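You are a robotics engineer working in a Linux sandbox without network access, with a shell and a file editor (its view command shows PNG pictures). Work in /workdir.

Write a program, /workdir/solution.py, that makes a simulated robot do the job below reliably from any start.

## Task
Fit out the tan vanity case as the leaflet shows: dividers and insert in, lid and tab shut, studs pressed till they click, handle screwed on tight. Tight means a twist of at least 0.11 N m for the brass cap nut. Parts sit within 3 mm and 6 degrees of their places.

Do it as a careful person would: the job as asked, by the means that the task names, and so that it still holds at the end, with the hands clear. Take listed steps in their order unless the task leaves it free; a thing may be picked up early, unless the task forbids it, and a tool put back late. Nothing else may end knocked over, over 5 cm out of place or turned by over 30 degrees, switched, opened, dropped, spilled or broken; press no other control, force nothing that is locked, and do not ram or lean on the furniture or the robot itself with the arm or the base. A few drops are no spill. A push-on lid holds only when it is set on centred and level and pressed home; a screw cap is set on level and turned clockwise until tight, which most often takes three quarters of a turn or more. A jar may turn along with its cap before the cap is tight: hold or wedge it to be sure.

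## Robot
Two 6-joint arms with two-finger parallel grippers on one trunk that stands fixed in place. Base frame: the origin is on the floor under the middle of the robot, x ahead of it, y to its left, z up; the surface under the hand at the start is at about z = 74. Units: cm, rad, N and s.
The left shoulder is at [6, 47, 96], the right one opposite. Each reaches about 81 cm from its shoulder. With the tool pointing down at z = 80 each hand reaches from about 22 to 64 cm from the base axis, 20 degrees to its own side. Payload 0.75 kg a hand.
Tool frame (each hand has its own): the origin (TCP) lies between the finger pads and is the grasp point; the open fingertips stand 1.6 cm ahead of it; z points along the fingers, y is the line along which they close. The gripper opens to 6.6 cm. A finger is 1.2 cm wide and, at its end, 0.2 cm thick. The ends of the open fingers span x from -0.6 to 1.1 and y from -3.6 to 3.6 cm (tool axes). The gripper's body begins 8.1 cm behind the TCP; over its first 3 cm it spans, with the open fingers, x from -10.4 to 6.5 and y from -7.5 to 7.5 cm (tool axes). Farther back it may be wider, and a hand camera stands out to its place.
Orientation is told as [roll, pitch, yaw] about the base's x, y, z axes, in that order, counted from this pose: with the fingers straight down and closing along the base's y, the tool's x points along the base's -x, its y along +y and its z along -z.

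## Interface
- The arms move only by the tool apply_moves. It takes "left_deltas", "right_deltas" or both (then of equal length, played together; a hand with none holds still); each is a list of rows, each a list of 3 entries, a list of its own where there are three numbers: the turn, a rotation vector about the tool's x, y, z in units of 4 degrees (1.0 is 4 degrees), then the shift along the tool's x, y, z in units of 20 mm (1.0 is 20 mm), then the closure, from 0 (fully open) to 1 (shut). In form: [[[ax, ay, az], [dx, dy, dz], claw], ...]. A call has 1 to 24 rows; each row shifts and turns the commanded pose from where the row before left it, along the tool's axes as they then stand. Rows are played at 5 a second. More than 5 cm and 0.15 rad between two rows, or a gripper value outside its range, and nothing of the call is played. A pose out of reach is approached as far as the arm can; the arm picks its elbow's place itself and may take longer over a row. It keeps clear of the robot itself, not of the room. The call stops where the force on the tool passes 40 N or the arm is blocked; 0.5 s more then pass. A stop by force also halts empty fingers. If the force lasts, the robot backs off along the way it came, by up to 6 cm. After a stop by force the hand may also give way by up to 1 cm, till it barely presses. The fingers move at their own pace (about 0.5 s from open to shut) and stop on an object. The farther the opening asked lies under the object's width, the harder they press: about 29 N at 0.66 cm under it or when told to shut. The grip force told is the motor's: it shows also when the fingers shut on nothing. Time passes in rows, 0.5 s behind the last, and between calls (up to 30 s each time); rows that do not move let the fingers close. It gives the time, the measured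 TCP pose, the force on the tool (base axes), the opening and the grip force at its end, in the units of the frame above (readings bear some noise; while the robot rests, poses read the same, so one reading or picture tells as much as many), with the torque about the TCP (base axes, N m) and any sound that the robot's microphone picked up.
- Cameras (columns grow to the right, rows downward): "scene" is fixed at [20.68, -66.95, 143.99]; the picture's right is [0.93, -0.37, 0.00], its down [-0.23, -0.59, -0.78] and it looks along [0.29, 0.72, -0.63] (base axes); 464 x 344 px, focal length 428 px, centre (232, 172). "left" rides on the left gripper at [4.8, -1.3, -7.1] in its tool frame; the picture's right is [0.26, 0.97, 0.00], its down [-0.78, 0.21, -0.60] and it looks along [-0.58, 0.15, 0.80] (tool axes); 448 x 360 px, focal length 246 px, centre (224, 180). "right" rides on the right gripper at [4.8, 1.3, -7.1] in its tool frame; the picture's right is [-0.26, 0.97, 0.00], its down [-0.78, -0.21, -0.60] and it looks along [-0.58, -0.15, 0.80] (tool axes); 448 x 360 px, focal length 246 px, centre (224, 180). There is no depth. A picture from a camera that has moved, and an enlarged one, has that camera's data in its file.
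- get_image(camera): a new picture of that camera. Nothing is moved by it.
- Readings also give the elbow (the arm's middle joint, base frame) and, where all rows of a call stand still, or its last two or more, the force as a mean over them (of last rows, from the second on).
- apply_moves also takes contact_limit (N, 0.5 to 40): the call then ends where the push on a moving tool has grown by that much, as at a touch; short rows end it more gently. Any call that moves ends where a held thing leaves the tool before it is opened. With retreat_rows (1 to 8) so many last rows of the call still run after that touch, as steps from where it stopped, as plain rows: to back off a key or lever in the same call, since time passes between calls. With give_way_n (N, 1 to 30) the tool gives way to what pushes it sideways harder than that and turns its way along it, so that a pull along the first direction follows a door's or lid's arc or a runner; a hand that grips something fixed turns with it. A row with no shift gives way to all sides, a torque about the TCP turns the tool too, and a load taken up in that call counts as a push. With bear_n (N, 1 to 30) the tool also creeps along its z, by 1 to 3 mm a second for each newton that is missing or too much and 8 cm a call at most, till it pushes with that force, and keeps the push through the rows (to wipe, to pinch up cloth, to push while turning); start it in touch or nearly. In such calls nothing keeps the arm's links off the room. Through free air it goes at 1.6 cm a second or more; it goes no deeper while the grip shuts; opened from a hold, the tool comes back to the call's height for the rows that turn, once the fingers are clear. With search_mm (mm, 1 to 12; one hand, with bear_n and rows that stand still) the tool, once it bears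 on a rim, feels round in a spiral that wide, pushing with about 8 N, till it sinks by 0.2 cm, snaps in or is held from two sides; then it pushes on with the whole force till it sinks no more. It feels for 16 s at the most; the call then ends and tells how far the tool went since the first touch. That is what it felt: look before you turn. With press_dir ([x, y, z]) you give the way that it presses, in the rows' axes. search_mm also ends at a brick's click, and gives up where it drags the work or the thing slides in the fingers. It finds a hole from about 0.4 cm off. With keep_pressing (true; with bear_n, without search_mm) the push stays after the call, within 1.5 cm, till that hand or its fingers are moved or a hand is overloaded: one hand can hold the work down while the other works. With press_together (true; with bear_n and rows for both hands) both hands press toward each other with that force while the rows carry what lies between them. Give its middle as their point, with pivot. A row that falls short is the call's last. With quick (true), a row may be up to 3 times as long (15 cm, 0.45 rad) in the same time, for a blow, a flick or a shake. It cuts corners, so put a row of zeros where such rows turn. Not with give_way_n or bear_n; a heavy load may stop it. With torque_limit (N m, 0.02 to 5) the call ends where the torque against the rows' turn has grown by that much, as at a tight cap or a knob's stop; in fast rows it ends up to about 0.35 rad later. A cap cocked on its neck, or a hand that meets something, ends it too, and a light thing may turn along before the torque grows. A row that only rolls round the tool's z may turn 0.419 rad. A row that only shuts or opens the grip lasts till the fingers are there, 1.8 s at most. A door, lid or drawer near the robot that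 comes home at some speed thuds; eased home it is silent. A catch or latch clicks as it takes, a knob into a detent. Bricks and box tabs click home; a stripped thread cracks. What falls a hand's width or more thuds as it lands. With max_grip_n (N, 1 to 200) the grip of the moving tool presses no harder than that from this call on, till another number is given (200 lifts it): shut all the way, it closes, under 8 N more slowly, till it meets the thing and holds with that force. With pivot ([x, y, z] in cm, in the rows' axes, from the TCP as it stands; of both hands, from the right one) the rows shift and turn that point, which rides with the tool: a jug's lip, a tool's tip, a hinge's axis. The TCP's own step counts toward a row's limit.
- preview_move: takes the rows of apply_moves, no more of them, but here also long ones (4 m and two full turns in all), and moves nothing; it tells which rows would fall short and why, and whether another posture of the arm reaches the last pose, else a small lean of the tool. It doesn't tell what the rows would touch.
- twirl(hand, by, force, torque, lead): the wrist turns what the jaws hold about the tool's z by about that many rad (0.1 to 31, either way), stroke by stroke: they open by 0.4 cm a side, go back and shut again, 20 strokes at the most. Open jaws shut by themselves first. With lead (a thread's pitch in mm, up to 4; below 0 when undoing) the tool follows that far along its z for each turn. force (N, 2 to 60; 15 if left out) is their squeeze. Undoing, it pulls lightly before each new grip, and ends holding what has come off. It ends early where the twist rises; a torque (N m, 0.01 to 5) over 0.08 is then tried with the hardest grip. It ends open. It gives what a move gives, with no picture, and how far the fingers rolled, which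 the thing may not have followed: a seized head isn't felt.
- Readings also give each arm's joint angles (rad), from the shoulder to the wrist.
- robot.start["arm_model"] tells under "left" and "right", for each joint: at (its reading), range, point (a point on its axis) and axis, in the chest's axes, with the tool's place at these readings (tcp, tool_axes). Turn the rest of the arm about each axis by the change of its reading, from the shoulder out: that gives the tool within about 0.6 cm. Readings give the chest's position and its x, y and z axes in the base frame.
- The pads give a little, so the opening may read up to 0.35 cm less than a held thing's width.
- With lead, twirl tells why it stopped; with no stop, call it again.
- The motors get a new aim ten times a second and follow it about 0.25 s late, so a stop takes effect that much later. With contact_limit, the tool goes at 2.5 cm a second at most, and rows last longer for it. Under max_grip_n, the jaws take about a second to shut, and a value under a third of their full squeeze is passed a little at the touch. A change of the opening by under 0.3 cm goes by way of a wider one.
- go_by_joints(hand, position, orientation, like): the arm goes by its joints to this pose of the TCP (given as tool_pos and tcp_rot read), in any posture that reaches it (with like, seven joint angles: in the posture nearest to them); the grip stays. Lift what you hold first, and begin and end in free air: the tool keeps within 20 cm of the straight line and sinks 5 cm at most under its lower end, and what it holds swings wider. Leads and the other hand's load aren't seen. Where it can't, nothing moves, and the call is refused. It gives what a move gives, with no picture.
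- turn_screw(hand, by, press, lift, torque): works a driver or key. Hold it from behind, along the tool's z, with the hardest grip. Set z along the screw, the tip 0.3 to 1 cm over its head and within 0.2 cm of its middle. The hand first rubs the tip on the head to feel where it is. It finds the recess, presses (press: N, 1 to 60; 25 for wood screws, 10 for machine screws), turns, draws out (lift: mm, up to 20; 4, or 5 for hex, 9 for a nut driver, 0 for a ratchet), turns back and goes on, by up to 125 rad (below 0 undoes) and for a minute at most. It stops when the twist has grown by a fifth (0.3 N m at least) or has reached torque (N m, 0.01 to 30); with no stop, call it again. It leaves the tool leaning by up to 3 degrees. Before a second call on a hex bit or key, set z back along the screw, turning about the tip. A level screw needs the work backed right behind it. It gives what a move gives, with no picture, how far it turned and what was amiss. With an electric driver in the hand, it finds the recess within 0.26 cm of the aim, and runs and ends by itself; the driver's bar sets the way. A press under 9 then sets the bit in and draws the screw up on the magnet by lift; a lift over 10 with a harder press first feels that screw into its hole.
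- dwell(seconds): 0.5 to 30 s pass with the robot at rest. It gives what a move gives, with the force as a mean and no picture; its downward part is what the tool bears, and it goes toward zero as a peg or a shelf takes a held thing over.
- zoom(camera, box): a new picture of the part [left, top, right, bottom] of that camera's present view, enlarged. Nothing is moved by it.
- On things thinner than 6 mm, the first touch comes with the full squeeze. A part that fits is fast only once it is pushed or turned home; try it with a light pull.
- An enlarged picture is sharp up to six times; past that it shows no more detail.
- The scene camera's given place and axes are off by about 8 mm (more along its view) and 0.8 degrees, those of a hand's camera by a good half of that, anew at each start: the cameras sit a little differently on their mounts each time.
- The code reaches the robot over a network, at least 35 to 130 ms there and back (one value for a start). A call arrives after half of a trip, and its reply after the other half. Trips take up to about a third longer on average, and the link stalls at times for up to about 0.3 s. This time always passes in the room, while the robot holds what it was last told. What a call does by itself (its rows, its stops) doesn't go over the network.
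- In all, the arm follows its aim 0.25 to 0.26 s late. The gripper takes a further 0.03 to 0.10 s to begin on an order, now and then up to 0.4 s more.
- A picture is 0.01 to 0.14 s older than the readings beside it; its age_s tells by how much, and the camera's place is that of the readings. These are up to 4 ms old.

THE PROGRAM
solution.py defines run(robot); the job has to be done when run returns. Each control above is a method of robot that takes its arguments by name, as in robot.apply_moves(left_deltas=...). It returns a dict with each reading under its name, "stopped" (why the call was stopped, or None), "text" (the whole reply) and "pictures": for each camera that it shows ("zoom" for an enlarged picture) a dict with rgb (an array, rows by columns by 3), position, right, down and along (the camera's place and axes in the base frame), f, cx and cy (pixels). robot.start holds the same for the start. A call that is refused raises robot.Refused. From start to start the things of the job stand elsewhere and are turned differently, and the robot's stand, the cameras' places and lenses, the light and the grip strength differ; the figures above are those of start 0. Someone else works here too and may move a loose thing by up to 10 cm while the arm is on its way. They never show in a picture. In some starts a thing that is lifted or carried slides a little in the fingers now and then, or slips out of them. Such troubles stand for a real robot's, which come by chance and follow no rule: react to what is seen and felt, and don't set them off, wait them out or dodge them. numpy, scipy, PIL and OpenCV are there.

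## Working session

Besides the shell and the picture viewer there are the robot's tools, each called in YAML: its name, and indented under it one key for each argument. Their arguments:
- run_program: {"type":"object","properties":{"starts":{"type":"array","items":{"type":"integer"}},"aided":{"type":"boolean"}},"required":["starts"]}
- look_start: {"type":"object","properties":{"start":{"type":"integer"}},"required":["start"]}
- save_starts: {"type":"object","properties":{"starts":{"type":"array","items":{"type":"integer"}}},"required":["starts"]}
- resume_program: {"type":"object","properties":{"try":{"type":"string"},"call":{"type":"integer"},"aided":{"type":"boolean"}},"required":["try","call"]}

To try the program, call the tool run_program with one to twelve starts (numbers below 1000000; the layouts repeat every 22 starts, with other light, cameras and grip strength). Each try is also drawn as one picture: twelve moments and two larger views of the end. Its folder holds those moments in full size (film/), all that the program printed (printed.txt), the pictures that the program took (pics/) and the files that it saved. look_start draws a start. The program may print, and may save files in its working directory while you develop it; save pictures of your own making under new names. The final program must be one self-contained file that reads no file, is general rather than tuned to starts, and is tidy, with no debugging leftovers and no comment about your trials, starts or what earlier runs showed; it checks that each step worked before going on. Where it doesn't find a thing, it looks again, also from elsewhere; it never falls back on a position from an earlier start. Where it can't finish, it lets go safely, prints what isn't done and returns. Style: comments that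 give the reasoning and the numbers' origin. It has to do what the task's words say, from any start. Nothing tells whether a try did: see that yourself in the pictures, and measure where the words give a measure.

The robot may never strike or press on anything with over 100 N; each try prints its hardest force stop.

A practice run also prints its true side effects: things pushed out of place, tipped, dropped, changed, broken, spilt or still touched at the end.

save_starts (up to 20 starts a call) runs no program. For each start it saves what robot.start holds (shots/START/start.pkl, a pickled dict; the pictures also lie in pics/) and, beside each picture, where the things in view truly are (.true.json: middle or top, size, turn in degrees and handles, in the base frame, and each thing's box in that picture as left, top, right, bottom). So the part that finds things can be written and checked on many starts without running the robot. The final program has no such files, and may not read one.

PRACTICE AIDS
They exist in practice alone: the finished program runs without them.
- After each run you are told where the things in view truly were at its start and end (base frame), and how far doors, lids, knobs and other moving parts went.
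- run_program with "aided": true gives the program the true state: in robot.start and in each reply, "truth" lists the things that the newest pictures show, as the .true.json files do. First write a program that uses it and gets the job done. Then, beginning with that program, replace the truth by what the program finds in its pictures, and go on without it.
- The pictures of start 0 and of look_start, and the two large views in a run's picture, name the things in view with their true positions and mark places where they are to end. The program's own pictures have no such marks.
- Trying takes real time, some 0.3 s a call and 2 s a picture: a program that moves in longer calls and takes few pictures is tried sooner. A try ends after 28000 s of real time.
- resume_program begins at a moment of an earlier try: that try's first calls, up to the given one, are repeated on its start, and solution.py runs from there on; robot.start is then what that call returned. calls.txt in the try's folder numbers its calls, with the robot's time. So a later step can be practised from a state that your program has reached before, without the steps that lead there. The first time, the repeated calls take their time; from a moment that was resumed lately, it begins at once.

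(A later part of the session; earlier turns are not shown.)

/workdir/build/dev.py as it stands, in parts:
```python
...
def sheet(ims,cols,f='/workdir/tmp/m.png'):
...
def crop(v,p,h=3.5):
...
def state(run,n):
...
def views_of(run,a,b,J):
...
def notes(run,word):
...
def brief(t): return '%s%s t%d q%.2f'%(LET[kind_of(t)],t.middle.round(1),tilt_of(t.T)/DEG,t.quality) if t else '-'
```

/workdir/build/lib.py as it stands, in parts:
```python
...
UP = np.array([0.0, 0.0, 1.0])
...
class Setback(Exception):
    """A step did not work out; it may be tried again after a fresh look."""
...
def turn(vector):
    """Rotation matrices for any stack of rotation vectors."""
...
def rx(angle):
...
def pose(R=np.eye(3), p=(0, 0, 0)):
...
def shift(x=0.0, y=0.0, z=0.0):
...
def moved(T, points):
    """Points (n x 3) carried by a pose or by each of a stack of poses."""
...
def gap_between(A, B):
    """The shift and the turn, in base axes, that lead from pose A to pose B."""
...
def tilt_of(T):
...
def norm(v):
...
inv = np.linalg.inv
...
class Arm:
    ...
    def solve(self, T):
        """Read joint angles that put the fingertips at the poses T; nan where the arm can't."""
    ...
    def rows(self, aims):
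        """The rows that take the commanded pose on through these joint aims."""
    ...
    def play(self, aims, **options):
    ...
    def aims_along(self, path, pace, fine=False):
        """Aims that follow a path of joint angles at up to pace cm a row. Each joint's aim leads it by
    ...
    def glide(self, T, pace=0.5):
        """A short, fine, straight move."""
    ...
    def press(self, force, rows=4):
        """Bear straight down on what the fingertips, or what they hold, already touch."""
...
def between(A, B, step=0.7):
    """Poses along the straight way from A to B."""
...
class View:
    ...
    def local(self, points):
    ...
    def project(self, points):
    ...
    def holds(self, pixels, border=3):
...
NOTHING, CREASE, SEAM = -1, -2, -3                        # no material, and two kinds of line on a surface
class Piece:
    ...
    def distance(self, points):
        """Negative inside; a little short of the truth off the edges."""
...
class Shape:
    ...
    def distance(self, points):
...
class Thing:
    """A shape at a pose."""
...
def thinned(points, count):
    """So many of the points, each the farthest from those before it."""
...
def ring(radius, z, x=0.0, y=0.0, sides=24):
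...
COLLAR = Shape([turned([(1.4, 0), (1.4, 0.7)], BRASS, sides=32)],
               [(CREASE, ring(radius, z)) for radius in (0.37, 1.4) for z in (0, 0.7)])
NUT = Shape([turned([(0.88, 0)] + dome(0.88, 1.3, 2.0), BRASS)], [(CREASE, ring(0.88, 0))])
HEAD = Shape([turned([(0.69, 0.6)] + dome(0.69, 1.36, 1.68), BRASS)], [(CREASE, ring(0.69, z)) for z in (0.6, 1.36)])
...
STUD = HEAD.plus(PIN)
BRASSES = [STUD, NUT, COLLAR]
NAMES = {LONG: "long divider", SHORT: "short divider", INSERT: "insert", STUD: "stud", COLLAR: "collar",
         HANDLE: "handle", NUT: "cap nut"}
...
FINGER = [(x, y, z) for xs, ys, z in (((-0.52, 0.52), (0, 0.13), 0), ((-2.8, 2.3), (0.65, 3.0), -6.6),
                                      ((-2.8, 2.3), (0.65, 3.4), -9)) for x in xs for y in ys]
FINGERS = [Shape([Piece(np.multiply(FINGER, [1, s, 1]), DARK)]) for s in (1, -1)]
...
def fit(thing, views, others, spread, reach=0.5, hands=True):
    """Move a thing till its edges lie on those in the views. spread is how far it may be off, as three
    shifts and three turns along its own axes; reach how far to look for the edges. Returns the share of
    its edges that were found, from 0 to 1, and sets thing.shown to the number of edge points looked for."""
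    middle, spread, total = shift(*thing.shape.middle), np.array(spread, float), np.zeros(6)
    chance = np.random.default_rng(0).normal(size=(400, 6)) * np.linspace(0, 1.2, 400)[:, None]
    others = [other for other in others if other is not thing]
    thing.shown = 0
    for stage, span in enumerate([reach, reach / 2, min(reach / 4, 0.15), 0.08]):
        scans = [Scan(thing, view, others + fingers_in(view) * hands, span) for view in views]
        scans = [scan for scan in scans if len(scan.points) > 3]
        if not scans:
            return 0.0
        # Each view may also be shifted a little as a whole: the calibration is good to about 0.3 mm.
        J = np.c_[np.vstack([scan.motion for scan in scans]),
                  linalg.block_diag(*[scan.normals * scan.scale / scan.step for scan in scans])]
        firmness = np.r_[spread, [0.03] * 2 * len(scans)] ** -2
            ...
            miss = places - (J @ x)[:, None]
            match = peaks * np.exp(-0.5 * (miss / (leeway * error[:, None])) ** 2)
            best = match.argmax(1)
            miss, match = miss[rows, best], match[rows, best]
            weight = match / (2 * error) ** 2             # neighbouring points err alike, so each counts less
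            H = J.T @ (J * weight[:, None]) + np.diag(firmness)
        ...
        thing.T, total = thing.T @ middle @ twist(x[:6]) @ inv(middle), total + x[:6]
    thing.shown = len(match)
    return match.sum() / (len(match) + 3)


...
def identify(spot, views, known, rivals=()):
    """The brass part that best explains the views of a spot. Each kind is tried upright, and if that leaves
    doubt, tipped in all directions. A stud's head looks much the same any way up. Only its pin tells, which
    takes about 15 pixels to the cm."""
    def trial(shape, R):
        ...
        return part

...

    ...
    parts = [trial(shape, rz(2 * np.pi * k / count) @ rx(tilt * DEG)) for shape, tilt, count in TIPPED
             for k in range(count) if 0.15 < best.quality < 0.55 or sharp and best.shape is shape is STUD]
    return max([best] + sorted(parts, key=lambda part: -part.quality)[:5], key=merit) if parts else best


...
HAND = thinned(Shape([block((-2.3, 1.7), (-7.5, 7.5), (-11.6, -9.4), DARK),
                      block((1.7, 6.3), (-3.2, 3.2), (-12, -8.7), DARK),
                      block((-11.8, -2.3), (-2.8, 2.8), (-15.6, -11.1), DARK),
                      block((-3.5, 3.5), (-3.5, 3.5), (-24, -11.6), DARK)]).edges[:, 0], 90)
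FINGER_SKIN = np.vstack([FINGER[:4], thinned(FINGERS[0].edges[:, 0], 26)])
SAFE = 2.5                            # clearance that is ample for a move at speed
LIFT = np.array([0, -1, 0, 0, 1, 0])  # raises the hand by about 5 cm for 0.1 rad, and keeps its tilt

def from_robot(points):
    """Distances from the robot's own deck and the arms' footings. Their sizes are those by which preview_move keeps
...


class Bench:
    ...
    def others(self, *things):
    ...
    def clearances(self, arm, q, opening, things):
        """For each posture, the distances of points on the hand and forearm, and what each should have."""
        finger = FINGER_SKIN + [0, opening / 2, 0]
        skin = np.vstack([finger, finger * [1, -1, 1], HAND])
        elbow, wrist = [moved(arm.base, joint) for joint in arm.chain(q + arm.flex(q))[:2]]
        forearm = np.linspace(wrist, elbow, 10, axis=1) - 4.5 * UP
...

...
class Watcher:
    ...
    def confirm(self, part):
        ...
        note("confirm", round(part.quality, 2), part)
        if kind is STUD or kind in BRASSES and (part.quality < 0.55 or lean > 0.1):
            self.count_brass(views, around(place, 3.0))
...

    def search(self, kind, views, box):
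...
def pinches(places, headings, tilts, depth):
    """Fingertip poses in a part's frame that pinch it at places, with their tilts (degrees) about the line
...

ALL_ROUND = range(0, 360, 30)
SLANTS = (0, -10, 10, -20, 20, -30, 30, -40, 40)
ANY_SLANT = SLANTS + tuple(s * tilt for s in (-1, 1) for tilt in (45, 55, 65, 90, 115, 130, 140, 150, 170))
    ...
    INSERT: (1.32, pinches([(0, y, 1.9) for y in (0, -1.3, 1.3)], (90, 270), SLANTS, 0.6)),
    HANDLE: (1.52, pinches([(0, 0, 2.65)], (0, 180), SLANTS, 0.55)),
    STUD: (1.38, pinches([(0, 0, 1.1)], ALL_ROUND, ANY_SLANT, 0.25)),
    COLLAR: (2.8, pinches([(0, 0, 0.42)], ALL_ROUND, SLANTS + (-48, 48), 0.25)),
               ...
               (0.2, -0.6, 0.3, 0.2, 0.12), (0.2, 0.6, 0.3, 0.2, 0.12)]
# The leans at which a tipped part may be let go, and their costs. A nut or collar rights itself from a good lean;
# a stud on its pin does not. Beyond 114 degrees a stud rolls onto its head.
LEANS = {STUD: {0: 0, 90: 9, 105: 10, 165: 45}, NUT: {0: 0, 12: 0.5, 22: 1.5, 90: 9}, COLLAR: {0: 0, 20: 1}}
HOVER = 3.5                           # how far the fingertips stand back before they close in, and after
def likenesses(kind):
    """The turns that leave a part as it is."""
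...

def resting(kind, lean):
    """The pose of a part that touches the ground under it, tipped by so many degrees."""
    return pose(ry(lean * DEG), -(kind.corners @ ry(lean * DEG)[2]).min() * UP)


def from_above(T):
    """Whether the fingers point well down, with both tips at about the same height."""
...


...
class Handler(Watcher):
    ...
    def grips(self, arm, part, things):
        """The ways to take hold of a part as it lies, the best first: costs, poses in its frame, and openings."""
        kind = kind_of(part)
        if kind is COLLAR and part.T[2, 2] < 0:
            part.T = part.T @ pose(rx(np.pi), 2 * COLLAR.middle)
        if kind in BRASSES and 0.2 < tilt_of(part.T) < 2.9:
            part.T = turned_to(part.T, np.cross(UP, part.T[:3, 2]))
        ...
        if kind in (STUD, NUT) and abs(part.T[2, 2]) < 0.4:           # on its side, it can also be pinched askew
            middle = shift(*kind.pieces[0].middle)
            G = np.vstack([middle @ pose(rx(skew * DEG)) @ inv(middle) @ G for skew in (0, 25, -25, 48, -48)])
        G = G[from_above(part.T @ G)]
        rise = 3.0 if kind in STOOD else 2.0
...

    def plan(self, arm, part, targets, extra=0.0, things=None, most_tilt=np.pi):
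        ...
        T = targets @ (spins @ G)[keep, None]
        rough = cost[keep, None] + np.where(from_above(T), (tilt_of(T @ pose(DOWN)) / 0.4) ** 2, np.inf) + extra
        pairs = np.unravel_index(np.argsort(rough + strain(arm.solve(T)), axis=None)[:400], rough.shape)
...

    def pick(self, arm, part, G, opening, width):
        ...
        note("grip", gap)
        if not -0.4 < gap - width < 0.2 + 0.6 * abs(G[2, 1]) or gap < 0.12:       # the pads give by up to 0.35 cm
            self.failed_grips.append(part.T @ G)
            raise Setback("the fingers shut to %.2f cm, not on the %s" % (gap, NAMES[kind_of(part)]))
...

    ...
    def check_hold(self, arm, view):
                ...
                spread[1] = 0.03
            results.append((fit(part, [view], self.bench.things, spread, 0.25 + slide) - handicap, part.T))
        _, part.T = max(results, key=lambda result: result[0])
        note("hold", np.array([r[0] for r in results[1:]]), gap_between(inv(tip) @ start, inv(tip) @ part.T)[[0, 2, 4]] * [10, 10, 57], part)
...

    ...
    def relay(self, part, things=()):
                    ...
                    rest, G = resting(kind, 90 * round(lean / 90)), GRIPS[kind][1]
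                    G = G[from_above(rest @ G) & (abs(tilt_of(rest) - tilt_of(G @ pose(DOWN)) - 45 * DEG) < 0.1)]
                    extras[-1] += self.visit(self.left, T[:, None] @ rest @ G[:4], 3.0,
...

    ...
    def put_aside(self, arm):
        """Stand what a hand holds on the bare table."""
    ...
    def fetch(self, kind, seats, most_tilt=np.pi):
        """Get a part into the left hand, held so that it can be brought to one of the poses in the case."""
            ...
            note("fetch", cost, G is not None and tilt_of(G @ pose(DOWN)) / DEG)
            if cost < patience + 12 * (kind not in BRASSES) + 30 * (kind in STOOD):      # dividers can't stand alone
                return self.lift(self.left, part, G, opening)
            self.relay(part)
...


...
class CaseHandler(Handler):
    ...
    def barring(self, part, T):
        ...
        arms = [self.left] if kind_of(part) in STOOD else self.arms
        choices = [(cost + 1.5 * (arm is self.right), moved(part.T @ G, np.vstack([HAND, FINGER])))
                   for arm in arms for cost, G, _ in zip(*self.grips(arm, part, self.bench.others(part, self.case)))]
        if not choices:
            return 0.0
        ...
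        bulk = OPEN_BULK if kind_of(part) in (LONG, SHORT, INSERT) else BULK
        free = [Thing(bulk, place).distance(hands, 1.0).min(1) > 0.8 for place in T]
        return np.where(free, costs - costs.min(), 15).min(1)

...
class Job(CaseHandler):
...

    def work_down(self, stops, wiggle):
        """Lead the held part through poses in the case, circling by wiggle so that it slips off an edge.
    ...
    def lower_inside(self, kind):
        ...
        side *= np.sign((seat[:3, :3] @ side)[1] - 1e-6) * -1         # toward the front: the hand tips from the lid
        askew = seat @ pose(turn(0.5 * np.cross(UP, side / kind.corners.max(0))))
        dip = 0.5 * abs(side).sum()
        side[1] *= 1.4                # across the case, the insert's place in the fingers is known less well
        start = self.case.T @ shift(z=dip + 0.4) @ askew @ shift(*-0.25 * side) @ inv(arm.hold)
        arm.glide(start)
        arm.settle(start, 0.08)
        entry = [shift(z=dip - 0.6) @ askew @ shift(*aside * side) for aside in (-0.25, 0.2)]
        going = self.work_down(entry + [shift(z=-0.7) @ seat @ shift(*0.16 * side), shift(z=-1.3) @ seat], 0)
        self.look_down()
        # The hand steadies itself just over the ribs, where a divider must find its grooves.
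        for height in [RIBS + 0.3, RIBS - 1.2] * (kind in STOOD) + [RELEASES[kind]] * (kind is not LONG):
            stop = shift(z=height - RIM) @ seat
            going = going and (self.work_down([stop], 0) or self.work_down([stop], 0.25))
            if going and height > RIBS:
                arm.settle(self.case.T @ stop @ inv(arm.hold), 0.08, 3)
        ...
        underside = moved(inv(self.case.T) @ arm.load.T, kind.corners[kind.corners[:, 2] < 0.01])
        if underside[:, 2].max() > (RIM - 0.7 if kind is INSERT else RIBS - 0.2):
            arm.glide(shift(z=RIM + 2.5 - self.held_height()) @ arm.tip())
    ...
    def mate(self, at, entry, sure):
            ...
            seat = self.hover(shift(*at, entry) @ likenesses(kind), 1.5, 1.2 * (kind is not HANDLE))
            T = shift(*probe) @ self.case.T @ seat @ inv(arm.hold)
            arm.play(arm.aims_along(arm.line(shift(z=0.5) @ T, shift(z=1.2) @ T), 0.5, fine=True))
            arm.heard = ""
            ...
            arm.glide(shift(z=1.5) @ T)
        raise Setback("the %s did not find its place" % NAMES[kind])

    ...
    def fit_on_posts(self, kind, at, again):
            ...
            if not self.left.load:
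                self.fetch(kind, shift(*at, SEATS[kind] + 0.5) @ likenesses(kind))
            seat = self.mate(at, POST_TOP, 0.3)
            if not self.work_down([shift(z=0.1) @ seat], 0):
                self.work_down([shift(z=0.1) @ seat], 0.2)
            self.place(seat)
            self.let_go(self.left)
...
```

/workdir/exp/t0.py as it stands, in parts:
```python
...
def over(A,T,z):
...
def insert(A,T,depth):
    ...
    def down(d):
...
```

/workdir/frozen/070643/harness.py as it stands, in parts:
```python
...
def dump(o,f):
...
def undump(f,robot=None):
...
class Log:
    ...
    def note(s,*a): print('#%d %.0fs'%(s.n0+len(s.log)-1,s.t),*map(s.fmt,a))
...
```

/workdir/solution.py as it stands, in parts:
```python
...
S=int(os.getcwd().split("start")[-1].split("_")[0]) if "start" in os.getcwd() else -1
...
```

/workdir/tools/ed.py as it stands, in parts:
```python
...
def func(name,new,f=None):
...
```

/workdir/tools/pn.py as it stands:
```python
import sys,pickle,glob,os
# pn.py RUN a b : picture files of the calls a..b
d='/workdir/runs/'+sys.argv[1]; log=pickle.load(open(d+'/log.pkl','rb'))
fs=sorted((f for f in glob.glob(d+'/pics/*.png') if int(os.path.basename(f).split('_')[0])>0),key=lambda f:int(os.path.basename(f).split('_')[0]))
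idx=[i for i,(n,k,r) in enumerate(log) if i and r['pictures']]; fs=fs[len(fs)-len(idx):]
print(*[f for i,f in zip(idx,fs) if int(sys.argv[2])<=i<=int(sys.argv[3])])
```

```bash
cd /workdir; cat > tmp/e.py <<'E'
import sys; sys.path.insert(0,'/workdir/tools'); from ed import *
sub('''its edges that were found, from 0 to 1, and sets thing.shown to the number of edge points looked for."""''','''its edges that were found, from 0 to 1."""''')
sub('''    thing.shown = 0
''','')
sub('''    thing.shown = len(match)
''','')
sub('''            results.append((fit(part, [view], self.bench.things, spread, 0.25 + slide) - handicap, part.T))
''','''            quality = fit(part, [view], self.bench.things, spread, 0.25 + slide)
            if part.shape in BRASSES:                   # a dome fits well at any lean that hides the rest of the part
                quality -= min(0.6 * tilt_of(inv(start) @ part.T), 0.12)
            results.append((quality - handicap, part.T))
''')
sub('''            T = shift(*probe) @ self.case.T @ seat @ inv(arm.hold)
''','''            if kind is STUD and inv(arm.hold)[2, 3] < sure + 0.15:     # the fingertips would meet the lid first
                break
            T = shift(*probe) @ self.case.T @ seat @ inv(arm.hold)
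''')
sub('''        raise Setback("the %s did not find its place" % NAMES[kind])''','''        self.put_aside(arm)           # to be taken afresh
        raise Setback("the %s did not find its place" % NAMES[kind])''')
sub('''FINGER_SKIN = np.vstack([FINGER[:4], thinned(FINGERS[0].edges[:, 0], 26)])
''','''FINGER_SKIN = np.vstack([FINGER[:4], thinned(FINGERS[0].edges[:, 0], 26)])
''')
sub('''def from_robot(points):''','''def hand_skin(opening):
    finger = FINGER_SKIN + [0, opening / 2, 0]
    return np.vstack([finger, finger * [1, -1, 1], HAND])


def from_robot(points):''')
sub('''        finger = FINGER_SKIN + [0, opening / 2, 0]
        skin = np.vstack([finger, finger * [1, -1, 1], HAND])
''','''        skin = hand_skin(opening)
''')
sub('''        choices = [(cost + 1.5 * (arm is self.right), moved(part.T @ G, np.vstack([HAND, FINGER])))
                   for arm in arms for cost, G, _ in zip(*self.grips(arm, part, self.bench.others(part, self.case)))]
''','''        choices = [(cost + 1.5 * (arm is self.right), moved(part.T @ G, hand_skin(opening))) for arm in arms
                   for cost, G, opening in zip(*self.grips(arm, part, self.bench.others(part, self.case)))]
''')
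sub('''distance(hands, 1.0).min(1) > 0.8 for place in T]''','''distance(hands, 1.5).min(1) > 1.2 for place in T]''')
E
python tmp/e.py; tools/mk; tools/o 033_start21 600 700 | cut -c1-200 | head -20; python tools/pn.py 033_start21 606 640 | tail -14; cat build/dev.py
```

```text
#601 943s settle 1 [0.34 -0.4 0.04 -0.43 -0.28 0.09]
#602 944s grip 1.59
#605 953s !! stopped in row 18 (left hand): the held thing left the tool; the commanded pose is now the measured one 
cap nut 2: the left arm was stopped: stopped in row 18 (left hand): the held thing left the tool; the commanded pose is now the measured one
#611 968s missed 0.79 [2.36 18.21 -1.23 2.35 2.64 1.6]
#616 978s missed 0.84 [0.46 -15.97 -1.95 -4.54 -1.17 -2.5]
#620 983s confirm 0.56 N[28.23 6.13 75.54] y0.3 t1
#620 983s fetch 0.00 0.00
#622 986s hover 0.68 [-0.08 -0.68 0.16 0.04 -0.03 -0] N[28.22 6.07 75.56] y0.3 t1
#628 992s settle 4 [-0.51 0.44 -0.62 -0.08 0.24 0.08]
#629 993s grip 1.66
#633 998s hold [0.45 0.43 0.38 0.38 0.23 0.36] [0.71 0.11 0.35] N[41.77 24.09 87.54] y-128.4 t0
#633 998s case 0.72 [-0.82 -0.71 -0.03 0 0.01 0.27] Ca[48.06 27.18 77.89] y-158.2 t0
#636 1002s dip 2 0.55 [0.23 0.2 0 -0.6 -0.75 0.04]
#637 1003s peck 0.53 [1.48 -0.86 5.27 -0.17 -0.61 0.09] [-8.4, 5.6, 17.4]
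#641 1006s hold [0.44 0.39 0.38 0.36 0.21 0.35] [0.15 -0.07 0.19] N[41.85 24.05 87.67] y-128.2 t0
#641 1006s case 0.72 [0.03 0.07 -0.02 -0 0.01 0.03] Ca[48.06 27.18 77.89] y-158.2 t0
#645 1010s dip 3 0.55 [0.32 0.07 0 -0.45 -0.33 0.41]
#646 1012s peck 0.54 [2.21 -1 5.34 -0.57 -0.2 0.49] [-7.6, 5.5, 19.1]
#650 1014s hold [0.46 0.43 0.38 0.38 0.27 0.32] [0.15 -0.16 0.21] N[41.84 24.05 87.85] y-128.1 t0
/workdir/runs/033_start21/pics/659_left.png /workdir/runs/033_start21/pics/661_left.png /workdir/runs/033_start21/pics/665_left.png /workdir/runs/033_start21/pics/667_left.png /workdir/runs/033_start21/pics/670_zoom.png /workdir/runs/033_start21/pics/672_zoom.png /workdir/runs/033_start21/pics/675_zoom.png /workdir/runs/033_start21/pics/685_left.png /workdir/runs/033_start21/pics/686_zoom.png /workdir/runs/033_start21/pics/693_left.png
import sys,os,glob,pickle,time,json
sys.path.insert(0,'/workdir/build')
import lib
from lib import *
np.set_printoptions(precision=2,suppress=True,linewidth=200)
lib.note=lambda *a:None
def TP(x,y,z,yaw=0,pit=0,rol=0): return pose(rz(yaw*DEG)@ry(pit*DEG)@rx(rol*DEG)@DOWN,[x,y,z])
class Stub: pass
def load(d,arms=None):
    "views of a run, with the arms given or fresh ones"
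    d='/workdir/runs/'+d; log=pickle.load(open(d+'/log.pkl','rb'))
    if arms is None:
        R=Stub(); R.start=log[0][2]; arms=[Arm(R,h) for h in('left','right')]
        for A in arms: A.robot=None
    fs=sorted((f for f in glob.glob(d+'/pics/*.png') if int(os.path.basename(f).split('_')[0])>0),key=lambda f:int(os.path.basename(f).split('_')[0]))
    fs=fs[len(fs)-sum(bool(r['pictures']) for n,k,r in log[1:]):]
    V=[];i=0
    for n,k,r in log:
        if 'left_tool_pos' in r:
            for A in arms: A.read(r)
        if r['pictures'] and n!='start':
            f=fs[i]; i+=1
            if k['camera']=='scene': continue
            p=dict(list(r['pictures'].values())[0]); p['rgb']=cv2.imread(f)[...,::-1].copy()
            v=View(arms[k['camera']=='right'],p); v.file=f; v.n=int(os.path.basename(f).split('_')[0]); v.truth=r.get('truth'); V.append(v)
    return arms,V,log
def survey(d,fresh=False):
    f='/workdir/tmp/sv_%s.pkl'%d
    if os.path.exists(f) and not fresh: return pickle.load(open(f,'rb'))
    arms,V,log=load(d); V=[v for v in V[:38] if v.f<300]
    for A in arms: A.white=table_colour([v for v in V if v.arm is A])
    X=calibrate(arms,V); tr={}
    for n,k,r in log:
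        for t in r.get('truth') or []: tr[(t['name'],)+tuple(np.round(t['centre']))]=t
    out=(arms,V,X,list(tr.values())); pickle.dump(out,open(f,'wb')); return out
RUNS=['025_start%d'%s for s in(0,1,2,6,7,8,9,10)]+['004_start3','004_start5','031_start4','031_start11']
STAND = Shape([block((-5, 5), (-3.6, 3.6), (0, 0.6), WOOD)]+ [block((-3.5, 3.5), (y - 0.25, y + 0.25), (0.6, 2), WOOD) for y in (-2.7, -1.7, 1.7, 2.7)])
def true_things(tr,case=OPEN):
    K={'vanity case':(case,3.9,0),'long divider':(LONG,2.2,0),'short divider':(SHORT,2.2,0),'insert':(INSERT,1.3,0),'leather handle':(HANDLE,1.5,0),'collar':(COLLAR,.35,0),'cap nut':(NUT,1,0),'corner stud':(STUD,.85,0),'divider stand':(STAND,1,90)}
    out=[]
    for t in tr:
        for k,(s,h,a) in K.items():
            if t['name'].endswith(k):
                th=Thing(s,pose(rz(((t.get('yaw') or 0)+a)*DEG),np.array(t['centre'])-[0,0,h])); th.name=k; th.tilt=t.get('tilt') or 0; out.append(th)
    return out
def draw(v,things,k=2):
    im=cv2.resize(v.rgb[...,::-1],None,fx=k,fy=k,interpolation=cv2.INTER_CUBIC); im=np.clip(im*(150/v.arm.white.max()),0,255).astype(np.uint8); al=things+fingers_in(v)
    for th in al:
        e=th.shape.edges; P=moved(th.T,e[:,0]); r=P-v.camera[:3,3]; f=np.einsum('nkj,nj->nk',e[:,2:]@th.T[:3,:3].T,r)
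        m=((f[:,0]*f[:,1]<0)|(th.shape.kinds<0))&v.holds(v.project(P))
        if not m.any(): continue
        d,_,_=cast(v.camera[:3,3],unit(r[m]),al)
        for u in v.project(P[m][d>norm(r[m])-0.15]): cv2.circle(im,tuple(np.round(((u+.5)*k-.5)*16).astype(int).tolist()),14,(0,255,0),-1,cv2.LINE_AA,4)
    cv2.putText(im,str(getattr(v,'n','')),(3,14),0,.5,(0,255,255)); return im
def sheet(ims,cols,f='/workdir/tmp/m.png'):
    ims=list(ims); ims+=[ims[0]*0]*(-len(ims)%cols); cv2.imwrite(f,np.vstack([np.hstack(ims[i:i+cols]) for i in range(0,len(ims),cols)]))
def tune(make,p0,sets,names=None,iters=4,reach=0.3,sig=0.15):
    """Fit shape parameters. sets: list of (thing, views, others, spread, hands). Edge points are assumed to keep to their plane."""
    p=np.array(p0,float)
    for it in range(iters):
        sh=make(p); alt=[make(p+0.02*e) for e in np.eye(len(p))]; H=np.eye(len(p))/sig**2; g=-(p-p0)/sig**2; Q=[]
        for t,views,others,spread,hands in sets:
            t.shape=sh; Q.append(fit(t,views,others,spread,reach,hands)); A=[];B=[];r=[];w=[]
            for v in views:
                o=[x for x in others if x is not t]+fingers_in(v)*hands; s=Scan(t,v,o,reach)
                if len(s.points)<4: continue
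                m=s.peaks*np.exp(-.5*(s.places*s.step/max(s.scale*reach/(it+1.5),1.2))**2); b=m.argmax(1); rows=np.arange(len(b))
                u=v.project(moved(t.T,s.points)); cols=[]
                for a in [sh]+alt:
                    P=moved(t.T,a.edges[:,0]); f=np.einsum('nkj,nj->nk',a.edges[:,2:]@t.T[:3,:3].T,P-v.camera[:3,3]); k=(f[:,0]*f[:,1]<0)|(a.kinds<0)
                    d=norm(s.points[:,None]-a.edges[k,0][None]); j=d.argmin(1); cols.append(np.clip(((v.project(P[k][j])-u)*s.normals).sum(1)/s.step/0.02,-2*s.scale/s.step,2*s.scale/s.step))
                A.append(np.array(cols[1:]).T); B.append(s.motion); r.append(s.places[rows,b]); w.append(m[rows,b]/np.hypot(.5,.025*s.scale/s.step)**2/4)
            if not A: continue
            A,B,r,w=np.vstack(A),np.vstack(B),np.concatenate(r),np.concatenate(w)
            Bi=inv(B.T@(B*w[:,None])+np.diag(np.array(spread,float)**-2)); AB=A.T@(B*w[:,None])
            H+=A.T@(A*w[:,None])-AB@Bi@AB.T; g+=A.T@(w*r)-AB@Bi@(B.T@(w*r))
        p=p+np.linalg.solve(H,g); print('q %.3f'%np.mean(Q),np.round(p,3).tolist())
    print('sd',np.round(np.sqrt(np.diag(inv(H))),3).tolist())
    for t,*_ in sets: t.shape=make(p)
    return p
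def crop(v,p,h=3.5):
    u=v.project(p); s=v.f/v.local(p)[2]*h*2/150
    im=cv2.warpAffine(v.rgb[...,::-1],np.array([[s,0,u[0]-75*s],[0,s,u[1]-75*s]]),(150,150),flags=cv2.INTER_CUBIC|cv2.WARP_INVERSE_MAP); return np.clip(im*(150/v.arm.white.max()),0,255).astype(np.uint8)
def mosaic(V,k=5):
    g=np.stack(np.meshgrid(np.arange(ROOM[0,0],ROOM[1,0],1/k)-.4,np.arange(ROOM[0,1],ROOM[1,1],1/k)-.4,[74.],indexing='ij'),-1)[:,:,0]; o=[]
    for v in V:
        u=v.project(g); im=cv2.remap(v.rgb/v.arm.white,u.astype(np.float32),None,1); im[~v.holds(u)|(im.max(2)<.35)]=np.nan; o.append(im)
    import warnings; warnings.simplefilter('ignore')
    return np.clip(np.nan_to_num(np.nanmedian(o,0))[...,::-1]*150,0,255).astype(np.uint8)

from harness import dump,undump,LET
def replay(run,h='left'):
    "per call: (index, aim, q, reply)"
    log=pickle.load(open('/workdir/runs/%s/log.pkl'%run,'rb')); R=Stub(); R.start=log[0][2]; A=Arm(R,h); out={}
    for i,(n,k,r) in enumerate(log):
        if n!='apply_moves': continue
        for a,t,c in k.get(h+'_deltas',[]): A.command=A.command@pose(turn(np.array(a)*4*DEG),np.array(t)*2)
        A.read(r)
        if r['stopped']: A.resync()
        out[i]=(A.unchain(A.command),A.q.copy(),r)
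    return A,out
def topmap(J,k=6,extra=()):
    b=J.bench; im=np.full(b.heights.shape+(3,),200,np.uint8); im[b.bare>0]=255; im[b.heights>0]=(150,200,230); im[b.heights>2]=np.clip(200-b.heights[b.heights>2,None]*8,0,255)
    im=cv2.resize(im,None,fx=k,fy=k,interpolation=cv2.INTER_NEAREST); C={TAN:(40,100,180),CREAM:(150,220,220),WINE:(40,20,130),BRASS:(0,170,200),WOOD:(60,120,140),DARK:(0,0,0)}
    px=lambda P:np.int32((P[...,[1,0]]-ROOM[0,[1,0]]+.5)*k)
    for t in list(b.things)+list(extra):
        for p in t.shape.pieces: cv2.polylines(im,[cv2.convexHull(px(moved(t.T,p.corners)))],True,C[p.material],1)
        if t.shape in BRASSES: cv2.putText(im,LET[t.shape],tuple((px(t.middle)+6).tolist()),0,.4,(255,0,0))
    for y in range(-50,61,10): cv2.putText(im,str(y),tuple(px(np.array([18,y-1])).tolist()),0,.35,(0,0,0))
    for x in range(20,75,10): cv2.putText(im,str(x),tuple(px(np.array([x+.7,-58])).tolist()),0,.35,(0,0,0))
    return im
def state(run,n):
    "the job at the last checkpoint before call n"
    return undump([f for f in sorted(glob.glob('/workdir/runs/%s/ck_*.pkl'%run)) if int(f[-8:-4])<=max(n,80)][-1])[0]
_logs={}
def views_of(run,a,b,J):
    "views of the calls a..b, through J's calibration"
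    d='/workdir/runs/'+run
    if run not in _logs: _logs.clear(); _logs[run]=pickle.load(open(d+'/log.pkl','rb'))
    log=_logs[run]; fs=sorted((f for f in glob.glob(d+'/pics/*.png') if int(os.path.basename(f).split('_')[0])>0),key=lambda f:int(os.path.basename(f).split('_')[0]))
    idx=[i for i,(n,k,r) in enumerate(log) if i and r['pictures']]; V=[]
    for i,f in zip(idx,fs[len(fs)-len(idx):]):
        if a<=i<=b:
            n,k,r=log[i]; A=J.arms[k['camera']=='right']; A.read(next(x[2] for x in log[i::-1] if 'left_tool_pos' in x[2]))
            v=View(A,dict(list(r['pictures'].values())[0],rgb=cv2.imread(f)[...,::-1].copy())); v.n=i; v.truth=r.get('truth'); V.append(v)
    return V
def notes(run,word):
    return [(int(l.split()[0][1:]),l) for l in open('/workdir/runs/%s/out.txt'%run) if l[0]=='#' and l.split()[2]==word]
def brief(t): return '%s%s t%d q%.2f'%(LET[kind_of(t)],t.middle.round(1),tilt_of(t.T)/DEG,t.quality) if t else '-'
```

```bash
cd /workdir/build; cat > ../tmp/a.py <<'E'
from dev import *
import re
ims=[];S=[]
for run in sorted(os.listdir('/workdir/runs')):
    if not re.match(r'03[1-3]_start\d+$',run): continue
    for n,l in notes(run,'confirm'):
        m=re.search(r' N\[(.*?)\]',l)
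        if not m: continue
        p=np.array(m.group(1).split(),float); J=state(run,n); V=views_of(run,n-4,n,J)[-2:]
        things=[t for t in J.bench.things if norm(t.middle-p)>1.5 and not (t.shape is NUT and norm(t.middle-p)>4)]
        S.append((run,n,p,V,things))
dump(S,'/workdir/tmp/nuts.pkl'); print(len(S))
for run,n,p,V,things in S:
    if run in('033_start21','033_start20','033_start19'):
        for v in V:
            im=cv2.resize(crop(v,p,1.8),(200,200)); cv2.putText(im,'%s %d %.0f'%(run[-2:],n,v.f/v.local(p)[2]),(3,14),0,.5,(0,0,255)); ims.append(im)
sheet(ims[-24:],6)
E
python - <../tmp/a.py
```

```text
105
```

View /workdir/tmp/m.png

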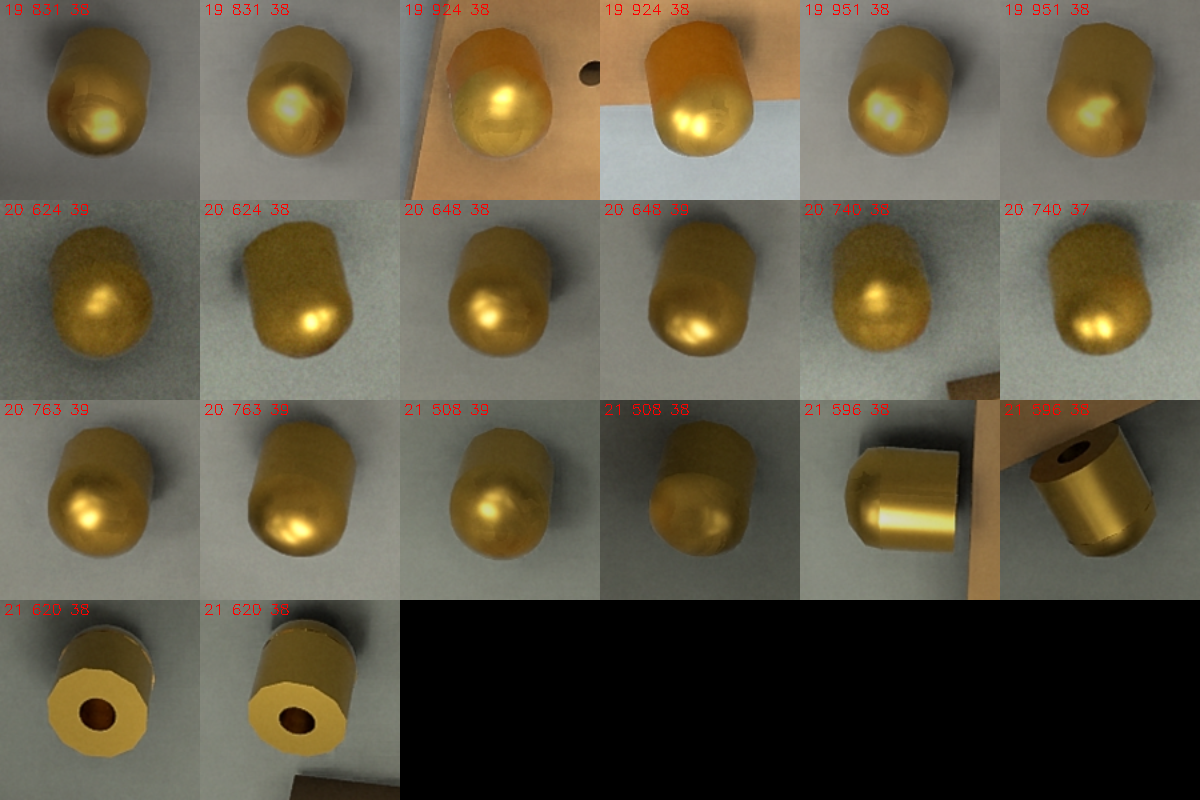

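```bash
cd /workdir; cat > tmp/e.py <<'E'
import sys; sys.path.insert(0,'/workdir/tools'); from ed import *
sub('''[(CREASE, ring(0.88, 0))])''','''[(CREASE, ring(radius, 0)) for radius in (0.32, 0.88)])''')
sub('''or sharp and best.shape is shape is STUD]''','''or sharp and best.shape is shape is not COLLAR]''')
sub('''        if kind is STUD or kind in BRASSES and (part.quality < 0.55 or lean > 0.1):''','''        if kind in (STUD, NUT) or kind is COLLAR and (part.quality < 0.55 or lean > 0.1):''')
sub('''Each kind is tried upright, and if that leaves
    doubt, tipped in all directions. A stud's head looks much the same any way up. Only its pin tells, which
    takes about 15 pixels to the cm."""''','''Each kind is tried upright, and if that leaves
    doubt, tipped in all directions. A nut or a stud's head has much the same outline any way up. Only the bore
    or the pin tells, which takes about 15 pixels to the cm."""''')
E
python tmp/e.py; cat > tools/n1.py <<'E'
from dev import *
S=undump('/workdir/tmp/nuts.pkl')[int(os.environ['K'])::2]; ok=[]
for run,n,p,V,things in S:
    V=[v for v in V if v.holds(v.project(p))]
    if not V: continue
    t=time.time(); r=identify(p,V,things)
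    up=Thing(NUT,shift(*p-UP)); dn=Thing(NUT,pose(rx(np.pi),p+UP)); q=[fit(x,V,things,[.3,.3,.3,.03,.03,.01],.6) for x in(up,dn)]
    if r.shape is NUT and tilt_of(r.T)<.1 and q[0]-q[1]>.1: ok.append(q[0]-q[1])
    else: print(run,n,brief(r),np.round(q,2),'%.1fs'%(time.time()-t))
print(len(ok),np.percentile(ok,[0,10,50]))
E
tools/two n1
```

```text
031_start0 902 N[ 57.9 -33.6  74.7] t85 q0.28 [0.22 0.24] 1.0s
031_start0 911 N[ 53.5 -23.5  74.9] t86 q0.62 [0.27 0.19] 1.0s
031_start11 695 N[ 52.2 -13.5  75. ] t58 q0.30 [0.17 0.2 ] 1.0s
031_start11 711 C[ 52.3 -13.8  74.9] t28 q0.28 [0.21 0.2 ] 1.0s
031_start2 1153 N[ 57.1 -25.4  75.2] t2 q0.21 [0.2  0.18] 1.0s
031_start2 1258 S[ 57.8 -25.6  74.4] t0 q0.21 [0.17 0.22] 1.0s
031_start3 886 S[22.3 -7.4 70.2] t0 q-1.93 [0.   0.01] 0.6s
031_start3 895 N[ 51.4 -40.2  74.6] t98 q0.30 [0.15 0.2 ] 1.0s
031_start8 950 C[ 51.9 -40.6  74.5] t0 q0.22 [0.18 0.23] 1.0s
031_start8 1124 C[41.5 34.2 72.7] t0 q-0.66 [0.03 0.13] 0.2s
032_start27 614 N[ 53.  -35.5  75.9] t76 q0.34 [0.15 0.17] 1.0s
033_start21 620 N[28.2  6.1 75. ] t179 q0.67 [0.54 0.67] 1.0s
41 [0.13 0.16 0.19]
031_start0 907 S[ 58.  -40.9  74.9] t154 q0.26 [0.19 0.21] 1.0s
031_start1 924 N[36.8  2.5 74.9] t86 q0.59 [0.14 0.25] 1.0s
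031_start11 691 C[ 52.4 -20.2  74. ] t0 q0.16 [0.19 0.2 ] 0.9s
031_start11 699 N[ 52.1 -13.8  74.8] t92 q0.28 [0.22 0.18] 1.0s
031_start2 1149 N[ 57.6 -18.2  74.8] t93 q0.29 [0.23 0.23] 1.0s
031_start2 1241 N[ 57.5 -25.3  74.9] t83 q0.24 [0.19 0.17] 1.0s
031_start3 891 N[ 51.4 -33.4  74.8] t85 q0.31 [0.19 0.21] 1.0s
031_start8 946 N[ 52.2 -33.4  74.9] t85 q0.32 [0.23 0.22] 1.0s
031_start8 963 C[ 36.9 -65.8  74.2] t1 q0.08 [0.07 0.12] 0.2s
031_start8 1138 S[34.9 10.8 83.9] t0 q0.06 [0. 0.] 0.7s
032_start23 708 N[36.8  2.5 75. ] t86 q0.57 [0.21 0.17] 1.0s
032_start27 609 C[ 60.  -21.5  75.4] t0 q0.01 [0. 0.] 0.2s
032_start27 618 S[ 52.9 -28.   75.1] t71 q0.28 [0.23 0.19] 1.0s
033_start18 594 N[47.3 -5.  74.8] t85 q0.55 [0.27 0.16] 1.0s
033_start21 596 N[27.  -0.1 74.9] t86 q0.70 [0.35 0.24] 1.0s
37 [0.11 0.14 0.2 ]
```

```bash
cd /workdir; cat > tmp/e.py <<'E'
import sys; sys.path.insert(0,'/workdir/tools'); from ed import *
sub('''ALL_ROUND = range(0, 360, 30)
''','''def askew(G, place, angles):
    """Grips turned about the x axis through a place, by each of the angles (degrees)."""
    return np.vstack([pose(rx(angle * DEG), place) @ shift(*np.negative(place)) @ G for angle in angles])


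ALL_ROUND = range(0, 360, 30)
''')
sub('''    HANDLE: (1.52, pinches([(0, 0, 2.65)], (0, 180), SLANTS, 0.55)),
''','''    # The handle's strap can also be pinched from the side, where it is far off, hemmed in or fallen over.
    HANDLE: (1.52, np.vstack([pinches([(0, 0, 2.65)], (0, 180), SLANTS, 0.55),
                              askew(pinches([(0, 0, 2.7)], (0, 180), (0, -20, 20), 0.75), (0, 0, 2.7),
                                    (20, -20, 35, -35, 56, -56, 90, -90))])),
''')
sub('''LEANS = {STUD: {0: 0, 90: 9, 105: 10, 165: 45}, NUT: {0: 0, 12: 0.5, 22: 1.5, 90: 9}, COLLAR: {0: 0, 20: 1}}''',
'''LEANS = {STUD: {0: 0, 90: 9, 105: 10, 165: 45}, NUT: {0: 0, 12: 0.5, 22: 1.5, 90: 9}, COLLAR: {0: 0, 20: 1},
         HANDLE: {0: 0, 35: 1, -35: 1}}''')
sub('''A nut or collar rights itself from a good lean;
# a stud on its pin does not.''','''The others right themselves from a good
# lean; a stud on its pin does not.''')
func('resting','''def resting(kind, lean):
    """The pose of a part that touches the ground under it, tipped by so many degrees."""
    R = (rx if kind is HANDLE else ry)(lean * DEG)
    return pose(R, -(kind.corners @ R[2]).min() * UP)
''')
func('from_above','''def from_above(T, kind):
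    """Whether the fingers point well down. Except on the handle's strap, both tips must be at about the same height."""
    return (T[..., 2, 2] < -0.52) & ((abs(T[..., 2, 1]) < 0.3) | (kind is HANDLE))
''')
sub('''        if kind is COLLAR and part.T[2, 2] < 0:
            part.T = part.T @ pose(rx(np.pi), 2 * COLLAR.middle)
''','''        # A collar is the same either way up. So is a divider but for its notch, and it can't fall right over.
        if kind in (COLLAR, LONG, SHORT) and part.T[2, 2] < -0.3 * (kind is not COLLAR):
            part.T = part.T @ pose(rx(np.pi), 2 * kind.middle)
''')
sub('''            middle = shift(*kind.pieces[0].middle)
            G = np.vstack([middle @ pose(rx(skew * DEG)) @ inv(middle) @ G for skew in (0, 25, -25, 48, -48)])
        G = G[from_above(part.T @ G)]''','''            G = askew(G, kind.pieces[0].middle, (0, 25, -25, 48, -48))
        G = G[from_above(part.T @ G, kind)]''')
sub('''np.where(from_above(T), (tilt_of''','''np.where(from_above(T, part.shape), (tilt_of''')
sub('''G = G[from_above(rest @ G) &''','''G = G[from_above(rest @ G, kind) &''')
sub('''        if not -0.4 < gap - width < 0.2 + 0.6 * abs(G[2, 1]) or gap < 0.12:       # the pads give by up to 0.35 cm
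''','''        skew = abs(G[2, 1])           # the pads give by up to 0.35 cm, and a part pinched askew may turn
        if not max(width - 0.4 - 1.1 * skew, 0.12) < gap < width + 0.2 + 0.6 * skew:
''')
sub('''                self.fetch(kind, shift(*at, SEATS[kind] + 0.5) @ likenesses(kind))''','''                self.fetch(kind, shift(*at, SEATS[kind] + 0.5) @ likenesses(kind))''')
sub('''            if cost < patience + 12 * (kind not in BRASSES) + 30 * (kind in STOOD):      # dividers can't stand alone
                return''','''            patience += 12 * (kind not in BRASSES) + 30 * (kind in STOOD)                # dividers can't stand alone
            if cost < patience and abs(G[2, 1]) < 0.1:
                return''')

func('work_down','''    def work_down(self, stops, wiggle=0.0, most_lag=0.4):
        """Lead the held part through poses in the case, swaying by wiggle so that it slips off an edge.
        Each mm that it lags behind costs 1.5 N, so that is checked every four rows. Tells whether it arrived."""
        arm = self.left
        stops = [arm.tip() @ arm.hold] + [self.case.T @ stop for stop in stops]
        T = np.vstack([between(a, b, 0.06 if wiggle else 0.25)[1:] for a, b in zip(stops, stops[1:])])
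        phase = np.arange(len(T) - 1)
        T[:-1] = T[:-1] @ pose(rz(wiggle / 12 * np.sin(0.8 * phase)),
                               wiggle * np.c_[np.cos(1.3 * phase) / 2, np.sin(1.3 * phase), 0 * phase])
        path = arm.solve(T @ inv(arm.hold))
        if np.isnan(path).any():
            raise Setback("out of the left arm's reach")
        for piece in np.array_split(path, -(-len(path) // 4)):
            arm.play(arm.aims_along(piece, 0.3, fine=True))
            lag = (arm.tip() - arm.tip(piece[-1]))[2, 3]
            if lag > 0.55:
                arm.press(0, 2)
                break
        note("worked", lag, gap_between(stops[-1], arm.tip() @ arm.hold) * [10, 10, 10, 57, 57, 57], arm.reply["left_force"])
        return lag < most_lag

    def ease_down(self, stop, most_lag=0.4):
        """Lower the held part to a pose in the case. Where it catches, lift it free and come again, swaying."""
        if self.work_down([stop], 0, most_lag):
            return True
        self.left.glide(shift(z=0.4) @ self.left.tip())
        return self.work_down([stop], 0.25, most_lag)
''')
sub('''shift(z=-1.3) @ seat], 0)''','''shift(z=-1.3) @ seat])''')
sub('''        # The hand steadies itself just over the ribs, where a divider must find its grooves.
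        for height in [RIBS + 0.3, RIBS - 1.2] * (kind in STOOD) + [RELEASES[kind]] * (kind is not LONG):
            stop = shift(z=height - RIM) @ seat
            going = going and (self.work_down([stop], 0) or self.work_down([stop], 0.25))
''','''        # The hand steadies itself just over the ribs, where a divider must find its grooves. If one end catches
        # there, the divider turns in the fingers at about 2 N, so even a small lag counts.
        for height, most_lag in [(RIBS + 0.3, 0.4), (RIBS - 0.6, 0.22)] * (kind in STOOD) + [(RELEASES[kind], 0.4)]:
            stop = shift(z=height - RIM) @ seat
            going = going and self.ease_down(stop, most_lag)
''')
sub('''        if underside[:, 2].max() > (RIM - 0.7 if kind is INSERT else RIBS - 0.2):''','''        if underside[:, 2].max() > (RIM - 0.7 if kind is INSERT else RIBS - 0.5):''')
sub('''            if not self.work_down([shift(z=0.1) @ seat], 0):
                self.work_down([shift(z=0.1) @ seat], 0.2)
''','''            self.ease_down(shift(z=0.1) @ seat)
''')
sub('''        askew = seat @ pose(turn(0.5 * np.cross(UP, side / kind.corners.max(0))))''','''        tipped = seat @ pose(turn(0.5 * np.cross(UP, side / kind.corners.max(0))))''')
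sub('''shift(z=dip + 0.4) @ askew @''','''shift(z=dip + 0.4) @ tipped @''')
sub('''shift(z=dip - 0.6) @ askew @''','''shift(z=dip - 0.6) @ tipped @''')
E
python tmp/e.py; tools/mk; grep -h worked runs/03[1-3]*/out.txt | awk '{print $4}' | sort -n | awk '{a[NR]=$1} END{print NR, a[int(NR*.5)], a[int(NR*.9)], a[int(NR*.95)], a[NR]}'; tools/fk 0 1 2 3 2>&1 | tail -12; ls runs/033_start13/ck_0101.pkl runs/033_start15/ck_* runs/033_start21/ck_* | xargs -n1 basename | tr '\n' ' '; cat tools/dev
```

```text
317 0.01 0.17 0.29 0.64
standing the case within reach: the case did not get to its place
the lid: the left hand can't get at the case
stud 4: no loose stud was found
031_start1 stan l0 divi 2 divi 2 inse 0 lid tab stud 0 stud 0 stud inf r1 0 stud coll 0 coll inf r9 1 hand 0 cap  0 cap  inf l6 1 | 1065 s, cpu 19
031_start3 stan divi 2 divi 2 inse 0 lid tab stud 0 stud 0 stud 0 stud inf r2 0 coll inf r1 1 coll inf r1 1 hand 0 cap  inf r0 0 cap  inf r1 0 | 1062 s, cpu 17
stud 4: no loose stud was found
031_start0 stan l1 divi 2 divi 2 inse 0 lid tab stud 2 stud inf r1 0 stud inf r2 0 stud coll 1 coll inf r1 1 hand 1 cap  inf r1 0 cap  inf r5 0 | 1187 s, cpu 19
031_start2 stan divi 2 divi 2 inse 0 lid tab stud 0 stud 0 stud 0 stud inf l11 6 coll 3 coll 8 r2 1 hand 0 cap  inf r1 0 cap  inf r4 0 | 1035 s, cpu 17
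ck_0101.pkl ck_0074.pkl ck_0097.pkl ck_0131.pkl ck_0170.pkl ck_0206.pkl ck_0229.pkl ck_0239.pkl ck_0265.pkl ck_0296.pkl ck_0348.pkl ck_0382.pkl ck_0412.pkl ck_0446.pkl ck_0463.pkl ck_0545.pkl ck_0651.pkl ck_0074.pkl ck_0123.pkl ck_0158.pkl ck_0200.pkl ck_0237.pkl ck_0260.pkl ck_0269.pkl ck_0300.pkl ck_0326.pkl ck_0356.pkl ck_0390.pkl ck_0430.pkl ck_0487.pkl ck_0504.pkl ck_0592.pkl ck_0817.pkl #!/bin/bash
# freeze the library and write a development solution.py:  tools/dev "<python expr options>"
cd /workdir; tools/mk; d=/workdir/frozen/$(date +%H%M%S); mkdir -p $d; cp build/lib.py build/harness.py $d/
cat > solution.py <<F
import os,sys
for k in ('OMP_NUM_THREADS','OPENBLAS_NUM_THREADS','MKL_NUM_THREADS'): os.environ[k]='1'
sys.path.insert(0,'$d')
import harness
S=int(os.getcwd().split("start")[-1].split("_")[0]) if "start" in os.getcwd() else -1
def run(robot): harness.job(robot,$1)
F
python -c "import ast;ast.parse(open('build/lib.py').read())" && python -m pyflakes build/lib.py 2>/dev/null | grep -v "'note'"
echo $d
```

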